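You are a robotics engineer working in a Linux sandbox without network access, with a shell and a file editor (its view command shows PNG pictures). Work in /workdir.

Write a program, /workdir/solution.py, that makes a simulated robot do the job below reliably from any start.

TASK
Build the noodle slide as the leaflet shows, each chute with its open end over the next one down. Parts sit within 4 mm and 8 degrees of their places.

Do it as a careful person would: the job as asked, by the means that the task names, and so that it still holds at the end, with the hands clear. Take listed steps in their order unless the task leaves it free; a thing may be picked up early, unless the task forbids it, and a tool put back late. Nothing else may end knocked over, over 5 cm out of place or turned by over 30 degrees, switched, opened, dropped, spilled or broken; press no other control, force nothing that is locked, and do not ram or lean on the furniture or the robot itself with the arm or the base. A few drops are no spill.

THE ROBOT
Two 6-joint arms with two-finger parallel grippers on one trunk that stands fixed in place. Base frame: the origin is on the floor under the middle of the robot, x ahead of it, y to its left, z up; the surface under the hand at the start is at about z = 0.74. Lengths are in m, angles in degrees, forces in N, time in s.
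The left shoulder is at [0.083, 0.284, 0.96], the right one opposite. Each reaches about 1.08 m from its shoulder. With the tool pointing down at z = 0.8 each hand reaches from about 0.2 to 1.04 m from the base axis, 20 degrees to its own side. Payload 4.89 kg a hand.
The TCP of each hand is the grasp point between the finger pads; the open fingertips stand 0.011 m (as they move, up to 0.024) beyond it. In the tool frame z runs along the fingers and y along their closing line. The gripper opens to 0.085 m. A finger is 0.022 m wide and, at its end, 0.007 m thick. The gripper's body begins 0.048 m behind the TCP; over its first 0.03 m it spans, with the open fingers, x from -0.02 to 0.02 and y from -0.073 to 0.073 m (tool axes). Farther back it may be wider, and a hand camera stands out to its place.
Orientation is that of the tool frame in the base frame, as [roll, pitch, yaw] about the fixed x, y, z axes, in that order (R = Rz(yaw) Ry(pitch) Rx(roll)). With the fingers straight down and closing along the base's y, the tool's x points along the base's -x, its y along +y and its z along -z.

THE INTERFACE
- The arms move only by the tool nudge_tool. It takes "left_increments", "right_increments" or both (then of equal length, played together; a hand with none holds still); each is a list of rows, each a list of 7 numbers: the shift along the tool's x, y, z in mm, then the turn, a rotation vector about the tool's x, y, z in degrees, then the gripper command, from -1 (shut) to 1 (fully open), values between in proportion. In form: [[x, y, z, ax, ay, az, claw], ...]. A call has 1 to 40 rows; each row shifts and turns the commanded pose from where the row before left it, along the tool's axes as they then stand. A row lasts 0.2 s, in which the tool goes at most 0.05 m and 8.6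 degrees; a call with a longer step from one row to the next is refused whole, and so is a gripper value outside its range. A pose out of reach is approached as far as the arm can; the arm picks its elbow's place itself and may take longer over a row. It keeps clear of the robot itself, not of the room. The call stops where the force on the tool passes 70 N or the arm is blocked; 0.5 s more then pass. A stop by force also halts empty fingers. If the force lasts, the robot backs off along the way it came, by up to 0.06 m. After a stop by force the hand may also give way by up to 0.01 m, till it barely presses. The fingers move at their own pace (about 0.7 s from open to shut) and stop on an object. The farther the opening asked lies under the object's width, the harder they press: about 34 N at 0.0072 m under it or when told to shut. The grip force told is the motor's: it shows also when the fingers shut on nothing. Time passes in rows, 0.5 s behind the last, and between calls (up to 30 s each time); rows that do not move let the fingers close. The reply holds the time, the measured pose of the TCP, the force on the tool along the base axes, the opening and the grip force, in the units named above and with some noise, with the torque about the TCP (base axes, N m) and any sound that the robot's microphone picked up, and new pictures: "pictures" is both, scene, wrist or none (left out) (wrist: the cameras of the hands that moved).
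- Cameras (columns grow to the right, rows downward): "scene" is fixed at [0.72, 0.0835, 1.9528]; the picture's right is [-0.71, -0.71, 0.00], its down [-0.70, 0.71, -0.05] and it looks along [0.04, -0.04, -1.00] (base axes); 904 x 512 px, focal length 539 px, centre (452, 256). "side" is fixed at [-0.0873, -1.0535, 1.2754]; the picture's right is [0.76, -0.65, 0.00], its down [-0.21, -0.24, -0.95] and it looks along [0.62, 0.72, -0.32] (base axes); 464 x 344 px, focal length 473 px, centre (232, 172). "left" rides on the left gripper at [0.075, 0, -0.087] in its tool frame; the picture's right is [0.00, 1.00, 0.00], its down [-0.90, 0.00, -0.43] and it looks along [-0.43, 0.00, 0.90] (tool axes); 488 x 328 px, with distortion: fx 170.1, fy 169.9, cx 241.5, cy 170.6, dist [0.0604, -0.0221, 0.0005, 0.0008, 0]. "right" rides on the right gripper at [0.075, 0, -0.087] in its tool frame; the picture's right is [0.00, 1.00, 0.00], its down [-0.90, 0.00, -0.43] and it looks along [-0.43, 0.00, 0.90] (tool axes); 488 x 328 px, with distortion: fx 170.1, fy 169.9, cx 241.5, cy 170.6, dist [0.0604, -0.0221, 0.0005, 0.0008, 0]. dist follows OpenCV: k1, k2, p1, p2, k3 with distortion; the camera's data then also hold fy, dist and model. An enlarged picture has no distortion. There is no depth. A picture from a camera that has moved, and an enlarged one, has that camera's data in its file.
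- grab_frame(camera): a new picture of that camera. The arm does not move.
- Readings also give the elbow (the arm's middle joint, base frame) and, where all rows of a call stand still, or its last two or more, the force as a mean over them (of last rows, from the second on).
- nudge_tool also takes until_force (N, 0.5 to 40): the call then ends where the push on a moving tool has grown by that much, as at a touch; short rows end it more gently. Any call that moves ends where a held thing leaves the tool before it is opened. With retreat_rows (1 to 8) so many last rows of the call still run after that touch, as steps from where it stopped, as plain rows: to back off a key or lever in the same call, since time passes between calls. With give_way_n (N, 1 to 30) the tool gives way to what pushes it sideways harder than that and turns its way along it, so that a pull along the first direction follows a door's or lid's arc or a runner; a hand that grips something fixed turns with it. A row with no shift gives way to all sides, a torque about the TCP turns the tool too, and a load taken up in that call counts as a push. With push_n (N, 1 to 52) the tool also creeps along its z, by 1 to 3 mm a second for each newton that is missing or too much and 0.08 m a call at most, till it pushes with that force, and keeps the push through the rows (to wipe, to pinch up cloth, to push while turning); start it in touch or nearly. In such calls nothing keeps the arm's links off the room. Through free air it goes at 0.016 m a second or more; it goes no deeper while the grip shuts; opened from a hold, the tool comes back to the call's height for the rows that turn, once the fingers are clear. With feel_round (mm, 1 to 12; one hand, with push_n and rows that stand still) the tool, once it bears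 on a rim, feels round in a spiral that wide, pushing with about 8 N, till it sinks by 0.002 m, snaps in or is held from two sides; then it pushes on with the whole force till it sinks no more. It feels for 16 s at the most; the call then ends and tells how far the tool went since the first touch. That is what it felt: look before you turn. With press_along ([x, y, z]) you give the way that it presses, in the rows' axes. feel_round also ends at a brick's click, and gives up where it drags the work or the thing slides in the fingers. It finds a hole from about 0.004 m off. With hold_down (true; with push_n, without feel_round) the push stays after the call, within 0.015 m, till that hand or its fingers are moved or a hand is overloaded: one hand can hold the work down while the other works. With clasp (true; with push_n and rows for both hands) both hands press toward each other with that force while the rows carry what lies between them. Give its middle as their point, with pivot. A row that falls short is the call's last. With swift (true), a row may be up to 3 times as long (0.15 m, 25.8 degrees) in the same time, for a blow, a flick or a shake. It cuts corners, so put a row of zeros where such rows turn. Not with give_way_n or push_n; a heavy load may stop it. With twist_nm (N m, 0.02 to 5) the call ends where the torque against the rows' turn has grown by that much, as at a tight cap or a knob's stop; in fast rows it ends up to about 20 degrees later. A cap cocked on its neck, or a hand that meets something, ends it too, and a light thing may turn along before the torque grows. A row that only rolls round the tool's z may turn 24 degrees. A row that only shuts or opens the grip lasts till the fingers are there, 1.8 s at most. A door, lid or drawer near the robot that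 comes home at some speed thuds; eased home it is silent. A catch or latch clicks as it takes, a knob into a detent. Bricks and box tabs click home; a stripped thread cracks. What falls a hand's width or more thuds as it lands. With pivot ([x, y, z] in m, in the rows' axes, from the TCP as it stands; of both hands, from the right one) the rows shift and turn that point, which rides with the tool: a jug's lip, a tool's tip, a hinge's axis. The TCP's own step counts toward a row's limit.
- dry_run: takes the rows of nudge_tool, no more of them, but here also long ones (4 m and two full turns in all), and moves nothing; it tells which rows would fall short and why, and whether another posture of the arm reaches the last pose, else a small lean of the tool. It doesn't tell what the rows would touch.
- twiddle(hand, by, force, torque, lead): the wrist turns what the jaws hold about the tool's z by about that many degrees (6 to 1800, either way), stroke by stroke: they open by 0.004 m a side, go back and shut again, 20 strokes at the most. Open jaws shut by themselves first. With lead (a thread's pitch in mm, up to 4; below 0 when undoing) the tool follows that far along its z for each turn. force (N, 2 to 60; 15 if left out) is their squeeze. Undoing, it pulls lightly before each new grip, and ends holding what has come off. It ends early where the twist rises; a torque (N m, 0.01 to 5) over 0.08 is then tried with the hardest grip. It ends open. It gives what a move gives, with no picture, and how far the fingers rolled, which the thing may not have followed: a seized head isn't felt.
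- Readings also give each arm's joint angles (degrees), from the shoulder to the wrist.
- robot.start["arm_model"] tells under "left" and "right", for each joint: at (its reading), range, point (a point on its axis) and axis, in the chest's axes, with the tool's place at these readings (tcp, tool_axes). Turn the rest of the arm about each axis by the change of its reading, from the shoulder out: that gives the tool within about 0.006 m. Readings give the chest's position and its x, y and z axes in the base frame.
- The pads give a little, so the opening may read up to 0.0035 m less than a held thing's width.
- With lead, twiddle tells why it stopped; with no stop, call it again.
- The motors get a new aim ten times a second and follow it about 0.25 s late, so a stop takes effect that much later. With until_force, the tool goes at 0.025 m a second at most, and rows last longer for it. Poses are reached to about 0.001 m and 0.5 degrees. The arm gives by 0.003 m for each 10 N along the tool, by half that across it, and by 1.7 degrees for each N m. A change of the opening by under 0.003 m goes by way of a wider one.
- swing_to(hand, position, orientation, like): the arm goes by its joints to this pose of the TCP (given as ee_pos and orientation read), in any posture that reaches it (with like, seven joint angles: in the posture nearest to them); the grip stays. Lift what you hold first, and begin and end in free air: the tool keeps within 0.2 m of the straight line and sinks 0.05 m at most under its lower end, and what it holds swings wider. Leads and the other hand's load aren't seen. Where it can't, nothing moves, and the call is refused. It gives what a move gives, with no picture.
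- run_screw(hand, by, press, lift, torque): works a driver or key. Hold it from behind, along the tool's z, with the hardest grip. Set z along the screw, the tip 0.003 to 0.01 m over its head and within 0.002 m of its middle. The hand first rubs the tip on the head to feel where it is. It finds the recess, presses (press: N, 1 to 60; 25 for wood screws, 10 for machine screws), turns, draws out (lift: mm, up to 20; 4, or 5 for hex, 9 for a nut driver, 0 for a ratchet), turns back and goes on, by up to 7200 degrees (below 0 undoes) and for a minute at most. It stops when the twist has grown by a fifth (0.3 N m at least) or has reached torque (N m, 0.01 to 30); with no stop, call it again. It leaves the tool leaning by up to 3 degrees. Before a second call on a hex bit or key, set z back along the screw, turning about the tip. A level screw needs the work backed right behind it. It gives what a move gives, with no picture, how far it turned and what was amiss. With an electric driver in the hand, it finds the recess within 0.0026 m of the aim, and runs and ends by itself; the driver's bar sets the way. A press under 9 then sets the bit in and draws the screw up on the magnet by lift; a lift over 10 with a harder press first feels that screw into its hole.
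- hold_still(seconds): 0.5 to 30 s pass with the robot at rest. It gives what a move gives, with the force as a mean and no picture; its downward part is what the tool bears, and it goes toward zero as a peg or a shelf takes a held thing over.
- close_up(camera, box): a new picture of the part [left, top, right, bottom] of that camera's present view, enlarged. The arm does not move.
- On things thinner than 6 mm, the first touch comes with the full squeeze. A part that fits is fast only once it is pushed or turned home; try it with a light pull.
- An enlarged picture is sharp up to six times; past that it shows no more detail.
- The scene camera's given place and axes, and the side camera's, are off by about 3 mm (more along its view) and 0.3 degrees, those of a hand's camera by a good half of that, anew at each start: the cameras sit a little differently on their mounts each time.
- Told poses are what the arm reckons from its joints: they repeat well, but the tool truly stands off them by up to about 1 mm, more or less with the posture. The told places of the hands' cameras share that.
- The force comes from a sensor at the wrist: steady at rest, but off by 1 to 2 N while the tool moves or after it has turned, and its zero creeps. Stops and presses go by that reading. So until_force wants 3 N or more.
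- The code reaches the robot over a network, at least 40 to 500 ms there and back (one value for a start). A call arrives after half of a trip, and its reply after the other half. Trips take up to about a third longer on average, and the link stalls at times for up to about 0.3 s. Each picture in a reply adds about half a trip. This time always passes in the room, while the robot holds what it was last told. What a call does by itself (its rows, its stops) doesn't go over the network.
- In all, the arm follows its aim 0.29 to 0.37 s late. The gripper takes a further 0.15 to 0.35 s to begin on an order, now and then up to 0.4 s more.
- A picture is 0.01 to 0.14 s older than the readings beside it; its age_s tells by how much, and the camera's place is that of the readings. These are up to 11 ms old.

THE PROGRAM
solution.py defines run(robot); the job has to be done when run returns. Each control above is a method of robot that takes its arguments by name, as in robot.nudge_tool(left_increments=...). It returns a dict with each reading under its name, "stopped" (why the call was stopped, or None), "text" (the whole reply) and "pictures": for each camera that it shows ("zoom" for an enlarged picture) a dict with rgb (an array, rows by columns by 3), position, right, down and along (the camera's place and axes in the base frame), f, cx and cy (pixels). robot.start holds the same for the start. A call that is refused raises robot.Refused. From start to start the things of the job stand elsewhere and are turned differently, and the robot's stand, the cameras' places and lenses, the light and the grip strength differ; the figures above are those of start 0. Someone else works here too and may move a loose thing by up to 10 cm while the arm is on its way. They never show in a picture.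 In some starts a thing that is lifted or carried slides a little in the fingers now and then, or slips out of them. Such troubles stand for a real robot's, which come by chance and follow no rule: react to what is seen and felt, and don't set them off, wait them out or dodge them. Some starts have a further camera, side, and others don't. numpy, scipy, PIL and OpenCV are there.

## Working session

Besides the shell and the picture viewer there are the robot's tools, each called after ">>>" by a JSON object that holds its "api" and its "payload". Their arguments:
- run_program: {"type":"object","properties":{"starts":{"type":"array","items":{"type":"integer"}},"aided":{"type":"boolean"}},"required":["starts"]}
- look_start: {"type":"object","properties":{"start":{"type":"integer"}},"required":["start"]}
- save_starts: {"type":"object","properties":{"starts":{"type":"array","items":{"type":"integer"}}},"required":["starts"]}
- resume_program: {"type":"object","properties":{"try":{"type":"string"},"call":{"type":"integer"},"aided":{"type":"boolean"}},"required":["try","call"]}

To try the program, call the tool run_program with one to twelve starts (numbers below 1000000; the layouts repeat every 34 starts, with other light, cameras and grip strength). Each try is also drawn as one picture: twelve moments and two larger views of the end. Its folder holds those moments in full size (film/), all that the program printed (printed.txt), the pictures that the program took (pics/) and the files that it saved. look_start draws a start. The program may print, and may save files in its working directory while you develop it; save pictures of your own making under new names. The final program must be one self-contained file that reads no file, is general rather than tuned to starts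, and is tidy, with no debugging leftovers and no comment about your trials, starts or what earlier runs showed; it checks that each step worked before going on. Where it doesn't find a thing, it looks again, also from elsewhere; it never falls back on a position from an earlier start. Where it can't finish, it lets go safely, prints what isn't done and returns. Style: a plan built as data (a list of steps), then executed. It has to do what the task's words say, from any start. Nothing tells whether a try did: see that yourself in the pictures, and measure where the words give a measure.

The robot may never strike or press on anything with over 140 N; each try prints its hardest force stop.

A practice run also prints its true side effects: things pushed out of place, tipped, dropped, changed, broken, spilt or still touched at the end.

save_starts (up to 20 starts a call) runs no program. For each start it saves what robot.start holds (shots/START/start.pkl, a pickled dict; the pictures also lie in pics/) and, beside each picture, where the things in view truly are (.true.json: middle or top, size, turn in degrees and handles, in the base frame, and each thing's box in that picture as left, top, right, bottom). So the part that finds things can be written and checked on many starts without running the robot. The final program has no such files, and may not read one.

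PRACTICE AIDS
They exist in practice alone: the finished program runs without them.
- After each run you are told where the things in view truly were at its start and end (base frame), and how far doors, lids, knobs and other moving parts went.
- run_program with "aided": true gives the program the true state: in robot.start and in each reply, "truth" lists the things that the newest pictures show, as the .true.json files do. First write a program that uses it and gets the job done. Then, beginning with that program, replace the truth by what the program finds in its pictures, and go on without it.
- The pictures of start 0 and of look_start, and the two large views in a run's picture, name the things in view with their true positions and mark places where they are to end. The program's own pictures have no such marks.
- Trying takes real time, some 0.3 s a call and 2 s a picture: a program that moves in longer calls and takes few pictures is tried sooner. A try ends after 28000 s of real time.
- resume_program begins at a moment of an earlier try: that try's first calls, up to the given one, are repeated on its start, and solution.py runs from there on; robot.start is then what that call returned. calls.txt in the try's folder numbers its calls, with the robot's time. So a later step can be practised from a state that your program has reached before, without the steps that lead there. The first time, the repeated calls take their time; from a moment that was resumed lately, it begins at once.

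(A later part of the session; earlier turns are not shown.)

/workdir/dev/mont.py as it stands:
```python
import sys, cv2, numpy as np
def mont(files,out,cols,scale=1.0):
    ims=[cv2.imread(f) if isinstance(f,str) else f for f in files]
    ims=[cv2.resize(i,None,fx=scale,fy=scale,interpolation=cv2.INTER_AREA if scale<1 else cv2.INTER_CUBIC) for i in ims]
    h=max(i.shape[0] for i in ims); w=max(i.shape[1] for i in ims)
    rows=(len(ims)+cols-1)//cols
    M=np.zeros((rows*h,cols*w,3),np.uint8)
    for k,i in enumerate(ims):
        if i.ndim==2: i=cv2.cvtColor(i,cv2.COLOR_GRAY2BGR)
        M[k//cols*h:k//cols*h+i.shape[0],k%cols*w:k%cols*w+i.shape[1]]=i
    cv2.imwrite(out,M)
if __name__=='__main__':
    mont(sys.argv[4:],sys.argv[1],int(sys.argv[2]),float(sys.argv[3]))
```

View /workdir/dev/m.png

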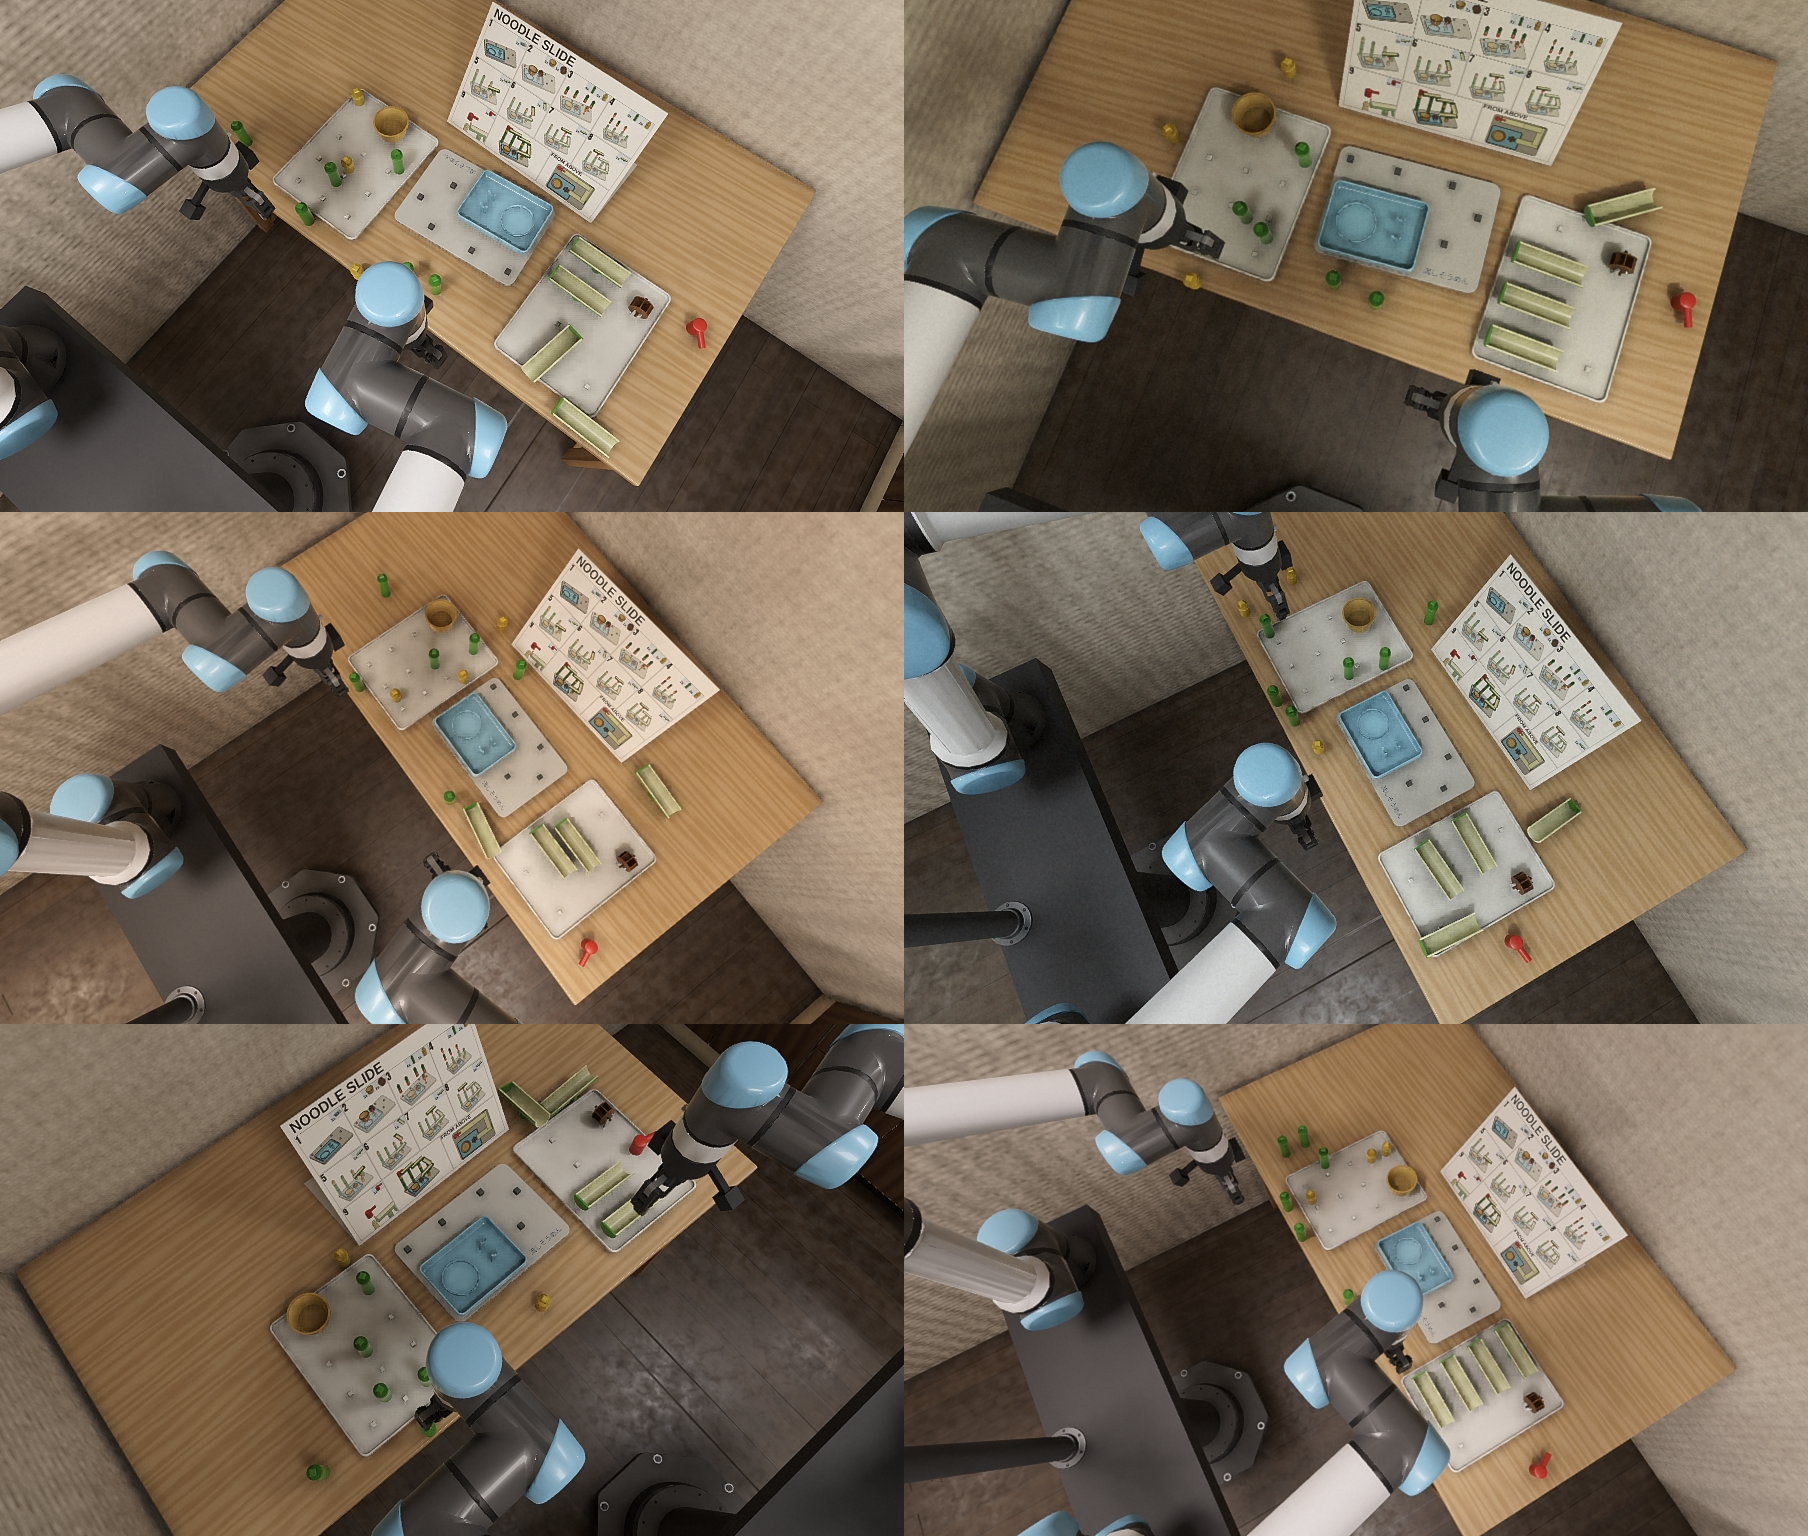

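```bash
cd /workdir; cat > dev/stat.py <<'E'
import json,pickle,numpy as np
for s in range(20):
    st=pickle.load(open(f'shots/{s}/start.pkl','rb'))
    T={}
    import glob
    for f in glob.glob(f'shots/{s}/pics/*.true.json'):
        for t in json.load(open(f))['things']:
            T[(t['name'],tuple(t['centre']))]=t
    print('==',s,list(st['pictures']),st['left_ee_pos'],st['right_ee_pos'],st['chest position'], 'cam',st['pictures']['scene']['position'],round(st['pictures']['scene']['f']), st['pictures']['scene']['rgb'].shape, st['pictures']['left']['rgb'].shape, st['pictures']['left']['f'])
    from collections import defaultdict
    D=defaultdict(list)
    for t in T.values(): D[t['name']].append(t)
    for n in sorted(D):
        print('  ',n,len(D[n]),set(tuple(t['size']) for t in D[n]),' '.join('(%.2f %.2f %.3f y%d%s)'%(*t['centre'][:2],t['foot_top_z'][0],t['yaw'],' t%d'%t['tilt'] if t['tilt'] else '') for t in D[n]))
E
mv dev/stat.py dev/stats1.py; python3 dev/stats1.py | head -90
cat > solution.py <<'E'
def run(robot):
    for box in ([440,0,670,225],[470,25,570,85],[515,45,615,105],[555,70,655,130],[585,90,685,150],[455,60,555,120],[480,80,580,140],[515,105,615,165],[555,130,655,190],[440,100,540,160],[470,120,570,180],[520,155,620,215]):
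        r=robot.close_up(camera='scene',box=box)
E
```

```text
== 0 ['scene', 'right', 'left', 'side'] [0.6537, 0.386, 0.9833] [0.6288, -0.1761, 1.0214] [-0.0, -0.0, 0.9602] cam [0.72   0.0835 1.9528] 539 (512, 904, 3) (328, 488, 3) 170.1
   chute 4 {(0.135, 0.041, 0.041)} (0.68 -0.46 0.744 y167) (0.78 -0.32 0.744 y-90) (0.85 -0.32 0.744 y-90) (0.93 -0.32 0.744 y-90)
   long post 6 {(0.026, 0.026, 0.084)} (0.74 0.25 0.744 y-176) (0.80 0.47 0.740 y-157) (0.71 0.18 0.744 y-77) (1.03 0.23 0.740 y83) (0.88 0.19 0.744 y-74) (0.67 0.10 0.740 y154)
   noodle slide base 1 {(0.31, 0.214, 0.05)} (0.88 -0.06 0.740 y-89)
   short post 3 {(0.026, 0.026, 0.048)} (0.69 0.02 0.740 y-65) (0.98 0.47 0.740 y-38) (0.75 0.36 0.744 y77)
   spout 1 {(0.063, 0.03, 0.038)} (0.67 -0.05 0.740 y94)
   water wheel 1 {(0.044, 0.048, 0.044)} (0.91 -0.44 0.743 y-90 t11)
== 1 ['scene', 'right', 'left', 'side'] [0.5582, 0.2146, 0.9818] [0.5291, -0.1854, 1.0214] [-0.0, 0.0, 0.9601] cam [ 0.4315 -0.3479  1.9305] 568 (512, 904, 3) (328, 488, 3) 170.1
   chute 4 {(0.135, 0.041, 0.041)} (0.63 -0.53 0.740 y-91) (0.71 -0.39 0.744 y168) (0.85 -0.37 0.744 y-90) (0.93 -0.37 0.744 y-90)
   long post 6 {(0.026, 0.026, 0.084)} (0.68 -0.12 0.740 y155) (0.75 0.22 0.744 y19) (0.64 0.21 0.740 y-167) (0.67 -0.06 0.740 y-134) (0.86 0.13 0.744 y166) (0.70 0.46 0.740 y-50)
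   noodle slide base 1 {(0.31, 0.214, 0.05)} (0.87 -0.08 0.740 y95)
   short post 3 {(0.026, 0.026, 0.048)} (0.79 0.22 0.744 y-95) (0.94 0.32 0.744 y-121) (0.61 0.04 0.740 y-80)
   spout 1 {(0.063, 0.03, 0.038)} (0.93 -0.62 0.740 y-139)
   water wheel 1 {(0.044, 0.048, 0.044)} (0.91 -0.49 0.743 y-90 t11)
== 2 ['scene', 'right', 'left', 'side'] [0.6438, 0.3396, 1.0414] [0.5511, -0.0993, 1.0553] [0.0001, 0.0, 0.96] cam [0.5513 0.0382 1.9371] 660 (512, 904, 3) (328, 488, 3) 170.1
   chute 4 {(0.135, 0.041, 0.041)} (0.70 -0.22 0.744 y-90) (0.78 -0.22 0.744 y-90) (0.85 -0.22 0.744 y-90) (1.00 -0.31 0.740 y-55)
   long post 6 {(0.026, 0.026, 0.084)} (0.69 0.06 0.740 y89) (0.70 0.14 0.740 y7) (0.73 0.29 0.744 y14) (0.90 0.27 0.744 y-12) (0.76 0.34 0.744 y-118) (0.70 0.53 0.740 y-82)
   noodle slide base 1 {(0.31, 0.214, 0.05)} (0.85 0.05 0.740 y-85)
   short post 3 {(0.026, 0.026, 0.048)} (0.61 0.38 0.740 y-172) (1.06 0.37 0.740 y-13) (0.86 0.53 0.740 y-34)
   spout 1 {(0.063, 0.03, 0.038)} (0.86 -0.47 0.740 y-157)
   water wheel 1 {(0.044, 0.048, 0.044)} (0.91 -0.34 0.743 y-90 t11)
== 3 ['scene', 'right', 'left', 'side'] [0.5874, 0.3462, 1.0354] [0.5437, -0.136, 1.0832] [-0.0, -0.0001, 0.9598] cam [ 0.5669 -0.0944  1.9175] 474 (512, 904, 3) (328, 488, 3) 170.1
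   chute 4 {(0.135, 0.041, 0.041)} (0.67 -0.08 0.724 y-102 t16) (0.78 -0.22 0.744 y-90) (0.83 -0.24 0.744 y-90) (1.07 -0.25 0.740 y-93)
   long post 6 {(0.026, 0.026, 0.084)} (0.64 0.41 0.740 y49) (0.85 0.59 0.740 y70) (0.99 0.19 0.740 y134) (0.94 0.32 0.744 y-29) (0.83 0.34 0.744 y149) (0.65 0.03 0.740 y159)
   noodle slide base 1 {(0.31, 0.214, 0.05)} (0.84 0.07 0.740 y-91)
   short post 3 {(0.026, 0.026, 0.048)} (0.87 0.27 0.744 y177) (0.70 0.33 0.744 y-90) (1.04 0.33 0.740 y83)
   spout 1 {(0.063, 0.03, 0.038)} (0.70 -0.44 0.740 y-155)
   water wheel 1 {(0.044, 0.048, 0.044)} (0.91 -0.34 0.743 y-90 t11)
== 4 ['scene', 'right', 'left', 'side'] [0.6985, 0.2982, 1.0036] [0.5476, -0.1189, 1.0362] [-0.0, -0.0001, 0.9599] cam [ 0.5767 -0.2975  1.902 ] 508 (512, 904, 3) (328, 488, 3) 170.1
   chute 4 {(0.135, 0.041, 0.041)} (0.71 -0.46 0.744 y-4) (0.76 -0.33 0.744 y-84) (0.85 -0.32 0.744 y-90) (1.04 -0.36 0.723 y-176 t16)
   long post 6 {(0.026, 0.026, 0.084)} (0.62 0.20 0.740 y-111) (0.69 0.38 0.744 y93) (0.90 0.16 0.744 y-120) (0.64 0.14 0.740 y-100) (1.06 0.22 0.740 y26) (0.81 0.18 0.744 y-100)
   noodle slide base 1 {(0.31, 0.214, 0.05)} (0.83 -0.05 0.740 y-90)
   short post 3 {(0.026, 0.026, 0.048)} (0.81 0.49 0.740 y-10) (0.66 0.46 0.740 y102) (0.66 0.05 0.740 y-27)
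   spout 1 {(0.063, 0.03, 0.038)} (0.83 -0.55 0.740 y-82)
   water wheel 1 {(0.044, 0.048, 0.044)} (0.91 -0.44 0.743 y-90 t11)
== 5 ['scene', 'right', 'left', 'side'] [0.613, 0.3043, 0.9855] [0.6525, -0.1391, 1.0249] [-0.0001, 0.0001, 0.9599] cam [0.5328 0.3826 1.8448] 574 (512, 904, 3) (328, 488, 3) 170.1
   chute 4 {(0.135, 0.041, 0.041)} (0.70 -0.22 0.744 y-90) (0.78 -0.22 0.744 y-90) (0.99 -0.32 0.723 y-91 t16) (1.03 -0.22 0.723 y176 t16)
   long post 6 {(0.026, 0.026, 0.084)} (0.81 0.37 0.744 y13) (0.62 0.37 0.740 y-101) (0.72 0.40 0.744 y112) (0.91 0.29 0.744 y-146) (0.69 0.57 0.740 y154) (0.70 0.32 0.744 y3)
   noodle slide base 1 {(0.31, 0.214, 0.05)} (0.85 0.05 0.740 y-88)
   short post 3 {(0.026, 0.026, 0.048)} (0.65 0.20 0.740 y35) (0.67 0.05 0.740 y113) (1.00 0.30 0.740 y-173)
   spout 1 {(0.063, 0.03, 0.038)} (0.80 -0.36 0.744 y-99)
   water wheel 1 {(0.044, 0.048, 0.044)} (0.91 -0.34 0.743 y-90 t11)
== 6 ['scene', 'right', 'left', 'side'] [0.5176, 0.3057, 0.9916] [0.6278, -0.1644, 1.087] [0.0001, 0.0001, 0.9601] cam [ 0.5212 -0.2643  1.93  ] 468 (512, 904, 3) (328, 488, 3) 170.1
   chute 4 {(0.135, 0.041, 0.041)} (0.70 -0.32 0.744 y-90) (0.78 -0.32 0.744 y-90) (0.85 -0.32 0.744 y-90) (0.93 -0.32 0.744 y-90)
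   long post 6 {(0.026, 0.026, 0.084)} (0.62 0.22 0.740 y-79) (0.78 0.38 0.744 y-123) (0.64 0.00 0.740 y-76) (0.63 0.31 0.740 y-136) (0.76 0.47 0.740 y65) (0.70 0.47 0.740 y92)
   noodle slide base 1 {(0.31, 0.214, 0.05)} (0.88 -0.05 0.740 y-91)
   short post 3 {(0.026, 0.026, 0.048)} (0.69 0.30 0.744 y-55) (0.90 0.33 0.744 y177) (0.94 0.33 0.744 y135)
   spout 1 {(0.063, 0.03, 0.038)} (0.84 -0.56 0.740 y25)
   water wheel 1 {(0.044, 0.048, 0.044)} (0.91 -0.44 0.743 y-90 t11)
== 7 ['scene', 'right', 'left', 'side'] [0.6243, 0.2987, 1.0751] [0.5253, -0.1957, 1.0436] [-0.0001, -0.0001, 0.9601] cam [ 0.4822 -0.2129  1.8911] 556 (512, 904, 3) (328, 488, 3) 170.1
   chute 4 {(0.135, 0.041, 0.041)} (0.70 -0.27 0.744 y-90) (0.78 -0.27 0.744 y-90) (0.85 -0.27 0.744 y-90) (0.93 -0.27 0.744 y-90)
   long post 6 {(0.026, 0.026, 0.084)} (0.78 0.34 0.744 y-85) (0.65 0.14 0.740 y-35) (0.62 0.20 0.740 y-92) (0.89 0.23 0.744 y-56) (0.87 0.42 0.744 y-64) (0.98 0.12 0.740 y-99)
   noodle slide base 1 {(0.31, 0.214, 0.05)} (0.83 0.00 0.740 y-88)
   short post 3 {(0.026, 0.026, 0.048)} (0.99 0.51 0.740 y-44) (0.66 -0.04 0.740 y-127) (0.61 0.36 0.740 y-49)
   spout 1 {(0.063, 0.03, 0.038)} (0.72 -0.47 0.740 y5)
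   water wheel 1 {(0.044, 0.048, 0.044)} (0.91 -0.39 0.743 y-90 t11)
== 8 ['scene', 'right', 'left', 'side'] [0.6424, 0.3201, 1.0809] [0.5218, -0.2048, 1.0241] [-0.0002, 0.0002, 0.96] cam [ 0.5384 -0.1941  1.9053] 475 (512, 904, 3) (328, 488, 3) 170.1
   chute 4 {(0.135, 0.041, 0.041)} (0.64 -0.31 0.740 y-89) (0.79 -0.42 0.744 y-94) (0.85 -0.37 0.744 y-90) (1.09 -0.38 0.740 y-90)
   long post 6 {(0.026, 0.026, 0.084)} (0.72 0.25 0.744 y86) (0.78 0.24 0.744 y107) (0.71 -0.03 0.740 y-52) (0.93 0.25 0.744 y95) (0.65 0.07 0.740 y-20) (0.76 0.40 0.740 y61)
   noodle slide base 1 {(0.31, 0.214, 0.05)} (0.85 -0.10 0.740 y-89)
   short post 3 {(0.026, 0.026, 0.048)} (0.80 0.14 0.744 y-58) (0.68 -0.09 0.740 y169) (0.64 0.23 0.740 y169)
   spout 1 {(0.063, 0.03, 0.038)} (0.67 -0.52 0.744 y-168)
   water wheel 1 {(0.044, 0.048, 0.044)} (0.91 -0.49 0.743 y-90 t11)
== 9 ['scene', 'right', 'left', 'side'] [0.6417, 0.181, 1.0395] [0.5372, -0.2938, 0.9957] [-0.0001, 0.0, 0.9601] cam [ 0.4833 -0.2562  1.8448] 528 (512, 904, 3) (328, 488, 3) 170.1
   chute 4 {(0.135, 0.041, 0.041)} (0.70 -0.37 0.744 y-90) (0.78 -0.37 0.744 y-90) (0.85 -0.37 0.744 y-90) (1.08 -0.36 0.740 y15)
   long post 6 {(0.026, 0.026, 0.084)} (1.03 0.20 0.740 y58) (0.63 0.28 0.740 y-103) (0.69 0.04 0.740 y-80) (0.85 0.32 0.744 y-157) (0.95 0.12 0.744 y-120) (0.63 -0.02 0.740 y-123)
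   noodle slide base 1 {(0.31, 0.214, 0.05)} (0.85 -0.10 0.740 y-92)
   short post 3 {(0.026, 0.026, 0.048)} (0.88 0.11 0.744 y-144) (0.70 -0.05 0.740 y-97) (0.80 0.20 0.744 y-163)
   spout 1 {(0.063, 0.03, 0.038)} (0.76 -0.61 0.740 y38)
   water wheel 1 {(0.044, 0.048, 0.044)} (0.91 -0.49 0.743 y-90 t11)
== 10 ['scene', 'right', 'left', 'side'] [0.5854, 0.0997, 1.0793] [0.4935, -0.3294, 1.0214] [0.0001, 0.0, 0.9601] cam [ 0.4903 -0.3962  1.8048] 498 (512, 904, 3) (328, 488, 3) 170.1
   chute 4 {(0.135, 0.041, 0.041)} (0.63 -0.34 0.740 y-93) (0.77 -0.49 0.744 y76) (0.85 -0.50 0.744 y90) (1.02 -0.43 0.740 y5)
   long post 6 {(0.026, 0.026, 0.084)} (0.62 0.21 0.740 y100) (0.79 0.07 0.744 y100) (0.76 0.34 0.740 y38) (0.89 0.07 0.744 y51) (0.87 0.23 0.744 y144) (0.67 -0.15 0.740 y-47)
   noodle slide base 1 {(0.31, 0.214, 0.05)} (0.83 -0.15 0.740 y-90)
   short post 3 {(0.026, 0.026, 0.048)} (0.72 0.27 0.744 y87) (0.65 -0.20 0.740 y-125) (0.71 0.20 0.744 y-127)
   spout 1 {(0.063, 0.03, 0.038)} (0.66 -0.55 0.744 y-165)
   water wheel 1 {(0.044, 0.048, 0.044)} (0.91 -0.54 0.743 y-90 t11)
== 11 ['scene', 'right', 'left', 'side'] [0.5373, 0.3082, 1.0832] [0.6098, -0.1034, 1.0563] [0.0001, -0.0001, 0.9601] cam [0.4811 0.3377 1.8856] 628 (512, 904, 3) (328, 488, 3) 170.1
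   chute 4 {(0.135, 0.041, 0.041)} (0.67 0.02 0.740 y103) (0.78 -0.27 0.744 y-90) (0.84 -0.41 0.744 y89) (0.93 -0.27 0.744 y-90)
   long post 6 {(0.026, 0.026, 0.084)} (0.72 0.51 0.740 y-147) (0.92 0.22 0.744 y-177) (0.61 0.39 0.740 y-158) (0.70 0.22 0.744 y16) (1.07 0.30 0.740 y-55) (0.77 0.27 0.744 y-137)
   noodle slide base 1 {(0.31, 0.214, 0.05)} (0.85 0.01 0.740 y-87)
   short post 3 {(0.026, 0.026, 0.048)} (0.86 0.32 0.744 y-102) (0.67 0.13 0.740 y39) (0.90 0.39 0.744 y-45)
   spout 1 {(0.063, 0.03, 0.038)} (0.65 -0.19 0.740 y-58)
   water wheel 1 {(0.044, 0.048, 0.044)} (0.91 -0.39 0.743 y-90 t11)
== 12 ['scene', 'right', 'left', 'side'] [0.5177, 0.2132, 1.0207] [0.5395, -0.1535, 1.0289] [0.0, -0.0, 0.9599] cam [ 0.3403 -0.3431  2.2171] 703 (512, 904, 3) (328, 488, 3) 170.1
   chute 4 {(0.135, 0.041, 0.041)} (0.69 -0.31 0.744 y-89) (0.82 -0.33 0.744 y-4) (0.94 -0.52 0.740 y-179) (0.93 -0.30 0.744 y-89)
   long post 6 {(0.026, 0.026, 0.084)} (0.89 0.16 0.744 y75) (0.72 0.07 0.740 y-53) (0.77 0.16 0.744 y-121) (0.76 0.32 0.744 y165) (1.06 0.20 0.740 y147) (0.64 0.10 0.740 y-148)
   noodle slide base 1 {(0.31, 0.214, 0.05)} (0.86 -0.05 0.740 y-90)
   short post 3 {(0.026, 0.026, 0.048)} (0.88 0.27 0.744 y85) (0.76 0.38 0.744 y37) (0.72 0.46 0.740 y-41)
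   spout 1 {(0.063, 0.03, 0.038)} (0.68 -0.17 0.740 y135)
```

>>> {"api": "run_program", "payload": {"starts": [1], "aided": true}}

```text
start 1: the program ran to its end; ended at 5 s after 12 calls; force stops 0; side effects: none; picture: runs/003_start1/film.png
truly, at the start (base frame, m): noodle slide base middle [0.872, -0.082, 0.765], turned 95.0 degrees; short post middle [0.79, 0.222, 0.768], turned -95.0 degrees; chute middle [0.63, -0.526, 0.761], turned -91.0 degrees; long post middle [0.681, -0.117, 0.782], turned 155.0 degrees; chute middle [0.711, -0.394, 0.765], turned 168.0 degrees; long post middle [0.746, 0.224, 0.786], turned 19.0 degrees; short post middle [0.944, 0.322, 0.768], turned -121.0 degrees; chute middle [0.855, -0.366, 0.765], turned -90.0 degrees; long post middle [0.636, 0.211, 0.782], turned -167.0 degrees; long post middle [0.668, -0.055, 0.782], turned -134.0 degrees; chute middle [0.934, -0.366, 0.765], turned -90.0 degrees; long post middle [0.859, 0.128, 0.786], turned 166.0 degrees; long post middle [0.698, 0.464, 0.782], turned -50.0 degrees; short post middle [0.607, 0.039, 0.764], turned -80.0 degrees; spout middle [0.932, -0.616, 0.759], turned -139.0 degrees; water wheel middle [0.905, -0.49, 0.769], turned -90.0 degrees
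truly, at the end (base frame, m): noodle slide base middle [0.872, -0.082, 0.765], turned 95.0 degrees; short post middle [0.79, 0.222, 0.768], turned -95.0 degrees; chute middle [0.63, -0.526, 0.761], turned -91.0 degrees; long post middle [0.681, -0.117, 0.782], turned 155.0 degrees; chute middle [0.711, -0.394, 0.765], turned 168.0 degrees; long post middle [0.746, 0.224, 0.786], turned 19.0 degrees; short post middle [0.944, 0.322, 0.768], turned -121.0 degrees; chute middle [0.855, -0.366, 0.765], turned -90.0 degrees; long post middle [0.636, 0.211, 0.782], turned -167.0 degrees; long post middle [0.668, -0.055, 0.782], turned -134.0 degrees; chute middle [0.934, -0.366, 0.765], turned -90.0 degrees; long post middle [0.859, 0.128, 0.786], turned 166.0 degrees; long post middle [0.698, 0.464, 0.782], turned -50.0 degrees; short post middle [0.607, 0.039, 0.764], turned -80.0 degrees; spout middle [0.932, -0.616, 0.759], turned -139.0 degrees; water wheel middle [0.905, -0.49, 0.769], turned -90.0 degrees
```

```bash
cd /workdir; python3 dev/stats1.py | tail -49 | grep -v post; python3 dev/mont.py dev/m.png 2 1.0 runs/003_start1/pics/00{3,4,5}_zoom.png runs/003_start1/pics/01{0,1,2}_zoom.png
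```

```text
== 13 ['scene', 'right', 'left', 'side'] [0.6228, 0.3561, 1.0344] [0.6064, -0.1196, 1.0734] [0.0001, -0.0001, 0.9599] cam [0.6027 0.3431 1.915 ] 547 (512, 904, 3) (328, 488, 3) 170.1
   chute 4 {(0.135, 0.041, 0.041)} (0.72 -0.43 0.740 y24) (0.78 -0.22 0.744 y-90) (0.85 -0.22 0.744 y-90) (1.01 -0.33 0.740 y-100)
   noodle slide base 1 {(0.31, 0.214, 0.05)} (0.82 0.04 0.740 y180)
   spout 1 {(0.063, 0.03, 0.038)} (0.79 -0.33 0.744 y-96)
   water wheel 1 {(0.044, 0.048, 0.044)} (0.91 -0.34 0.743 y-90 t11)
== 14 ['scene', 'right', 'left', 'side'] [0.5237, 0.346, 1.0783] [0.6193, -0.1862, 1.0695] [0.0002, -0.0, 0.9601] cam [ 0.4513 -0.1261  1.8789] 666 (512, 904, 3) (328, 488, 3) 170.1
   chute 4 {(0.135, 0.041, 0.041)} (0.69 -0.17 0.744 y-144) (0.79 -0.21 0.744 y-102) (0.78 -0.43 0.740 y169) (0.94 -0.24 0.744 y-102)
   noodle slide base 1 {(0.31, 0.214, 0.05)} (0.85 0.06 0.740 y-92)
   spout 1 {(0.063, 0.03, 0.038)} (1.04 -0.36 0.740 y-122)
   water wheel 1 {(0.044, 0.048, 0.044)} (0.89 -0.36 0.743 y-102 t11)
== 15 ['scene', 'right', 'left', 'side'] [0.5838, 0.2191, 1.0146] [0.5182, -0.3066, 1.0757] [-0.0001, 0.0001, 0.9601] cam [ 0.5088 -0.3953  1.8834] 670 (512, 904, 3) (328, 488, 3) 170.1
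   chute 4 {(0.135, 0.041, 0.041)} (0.71 -0.27 0.740 y81) (0.78 -0.39 0.744 y-164) (0.95 -0.65 0.740 y-174) (0.97 -0.40 0.744 y-128)
   noodle slide base 1 {(0.31, 0.214, 0.05)} (0.89 -0.15 0.740 y-91)
   spout 1 {(0.063, 0.03, 0.038)} (0.83 -0.52 0.744 y26)
   water wheel 1 {(0.044, 0.048, 0.044)} (0.95 -0.54 0.743 y-90 t11)
== 16 ['scene', 'right', 'left', 'side'] [0.6035, 0.3596, 1.0734] [0.5374, -0.1598, 1.018] [0.0, -0.0, 0.96] cam [ 0.521  -0.3613  1.864 ] 486 (512, 904, 3) (328, 488, 3) 170.1
   chute 4 {(0.135, 0.041, 0.041)} (0.77 -0.31 0.744 y73) (0.81 -0.53 0.740 y-75) (0.85 -0.32 0.744 y-90) (1.10 -0.41 0.740 y97)
   noodle slide base 1 {(0.31, 0.214, 0.05)} (0.81 -0.11 0.740 y-2)
   spout 1 {(0.063, 0.03, 0.038)} (0.66 -0.54 0.740 y-140)
   water wheel 1 {(0.044, 0.048, 0.044)} (0.91 -0.44 0.743 y-90 t11)
== 17 ['scene', 'right', 'left', 'side'] [0.7288, 0.3217, 0.9845] [0.6275, -0.1987, 1.063] [-0.0002, 0.0001, 0.96] cam [ 0.4224 -0.4587  2.1587] 703 (512, 904, 3) (328, 488, 3) 170.1
   chute 4 {(0.135, 0.041, 0.041)} (0.70 -0.32 0.744 y-90) (0.78 -0.32 0.744 y-90) (0.79 -0.50 0.740 y81) (1.08 -0.28 0.740 y8)
   noodle slide base 1 {(0.31, 0.214, 0.05)} (0.83 -0.03 0.740 y-91)
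   spout 1 {(0.063, 0.03, 0.038)} (0.67 -0.44 0.744 y120)
   water wheel 1 {(0.044, 0.048, 0.044)} (0.91 -0.44 0.743 y-90 t11)
== 18 ['scene', 'right', 'left', 'side'] [0.6899, 0.3382, 1.0637] [0.5307, -0.1802, 1.0715] [0.0001, 0.0, 0.96] cam [ 0.5435 -0.2107  1.9586] 463 (512, 904, 3) (328, 488, 3) 170.1
   chute 4 {(0.135, 0.041, 0.041)} (0.70 -0.32 0.744 y-90) (0.78 -0.32 0.744 y-90) (0.92 -0.57 0.740 y15) (0.93 -0.32 0.744 y-90)
   noodle slide base 1 {(0.31, 0.214, 0.05)} (0.83 -0.04 0.740 y-90)
   spout 1 {(0.063, 0.03, 0.038)} (0.69 -0.53 0.740 y47)
   water wheel 1 {(0.044, 0.048, 0.044)} (0.91 -0.44 0.743 y-90 t11)
== 19 ['scene', 'right', 'left', 'side'] [0.5987, 0.4656, 1.0835] [0.5397, -0.1516, 0.9878] [-0.0001, 0.0001, 0.96] cam [ 0.5536 -0.0653  1.9202] 413 (512, 904, 3) (328, 488, 3) 170.1
   chute 4 {(0.135, 0.041, 0.041)} (0.76 -0.07 0.740 y23) (0.78 -0.22 0.744 y-90) (0.85 -0.22 0.744 y-90) (0.96 -0.19 0.744 y105)
   noodle slide base 1 {(0.31, 0.214, 0.05)} (0.80 0.11 0.740 y179)
   spout 1 {(0.063, 0.03, 0.038)} (0.71 -0.49 0.740 y180)
   water wheel 1 {(0.044, 0.048, 0.044)} (0.91 -0.34 0.743 y-90 t11)
```

View /workdir/dev/m.png

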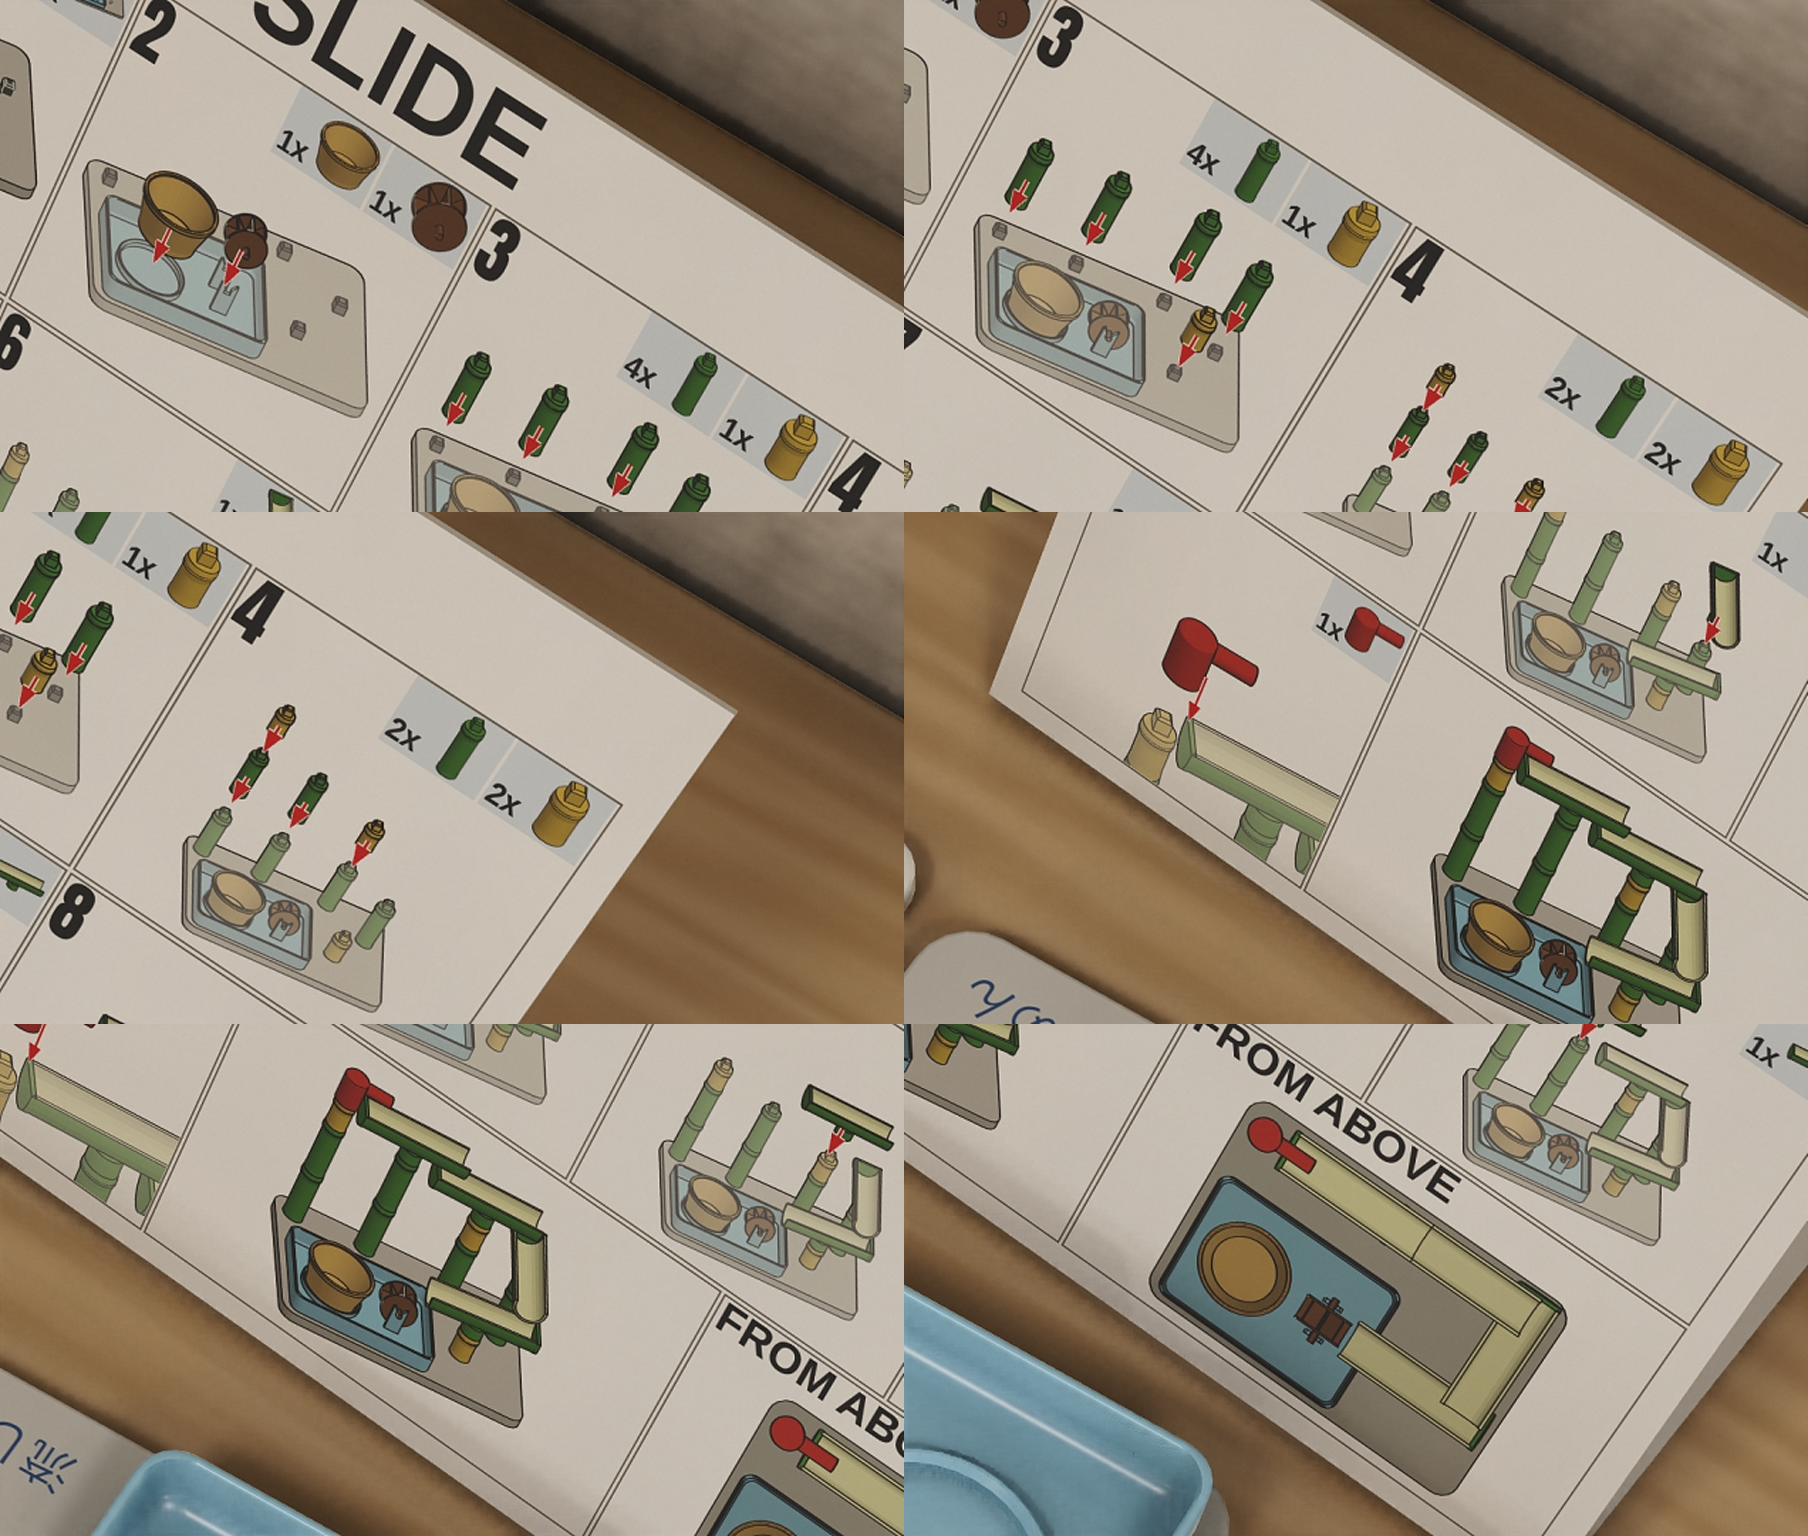

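```bash
cd /workdir; cat > dev/rect.py <<'E'
import pickle,json,numpy as np,cv2,sys
sys.path.insert(0,'dev')
from mont import mont
def proj(p,P):
    d=P-np.array(p['position'])
    z=d@np.array(p['along'])
    return p['cx']+p['f']*(d@np.array(p['right']))/z, p['cy']+p['f']*(d@np.array(p['down']))/z
ims=[]
for s in range(20):
    st=pickle.load(open(f'shots/{s}/start.pkl','rb'))
    p=st['pictures']['scene']
    X,Y=np.meshgrid(np.arange(1.3,0.5,-0.003),np.arange(0.7,-0.8,-0.003),indexing='ij')
    u,v=proj(p,np.stack([X,Y,X*0+0.75],-1))
    im=cv2.remap(p['rgb'][...,::-1].copy(),u.astype('f4'),v.astype('f4'),cv2.INTER_CUBIC)
    cv2.putText(im,str(s),(5,20),0,0.7,(0,255,255),2)
    ims.append(im)
mont(ims,'dev/m.png',4)
print(st['pictures']['left'].keys())
E
python3 dev/rect.py
```

```text
dict_keys(['position', 'right', 'down', 'along', 'f', 'cx', 'cy', 'fy', 'dist', 'model', 'age_s', 'rgb'])
```

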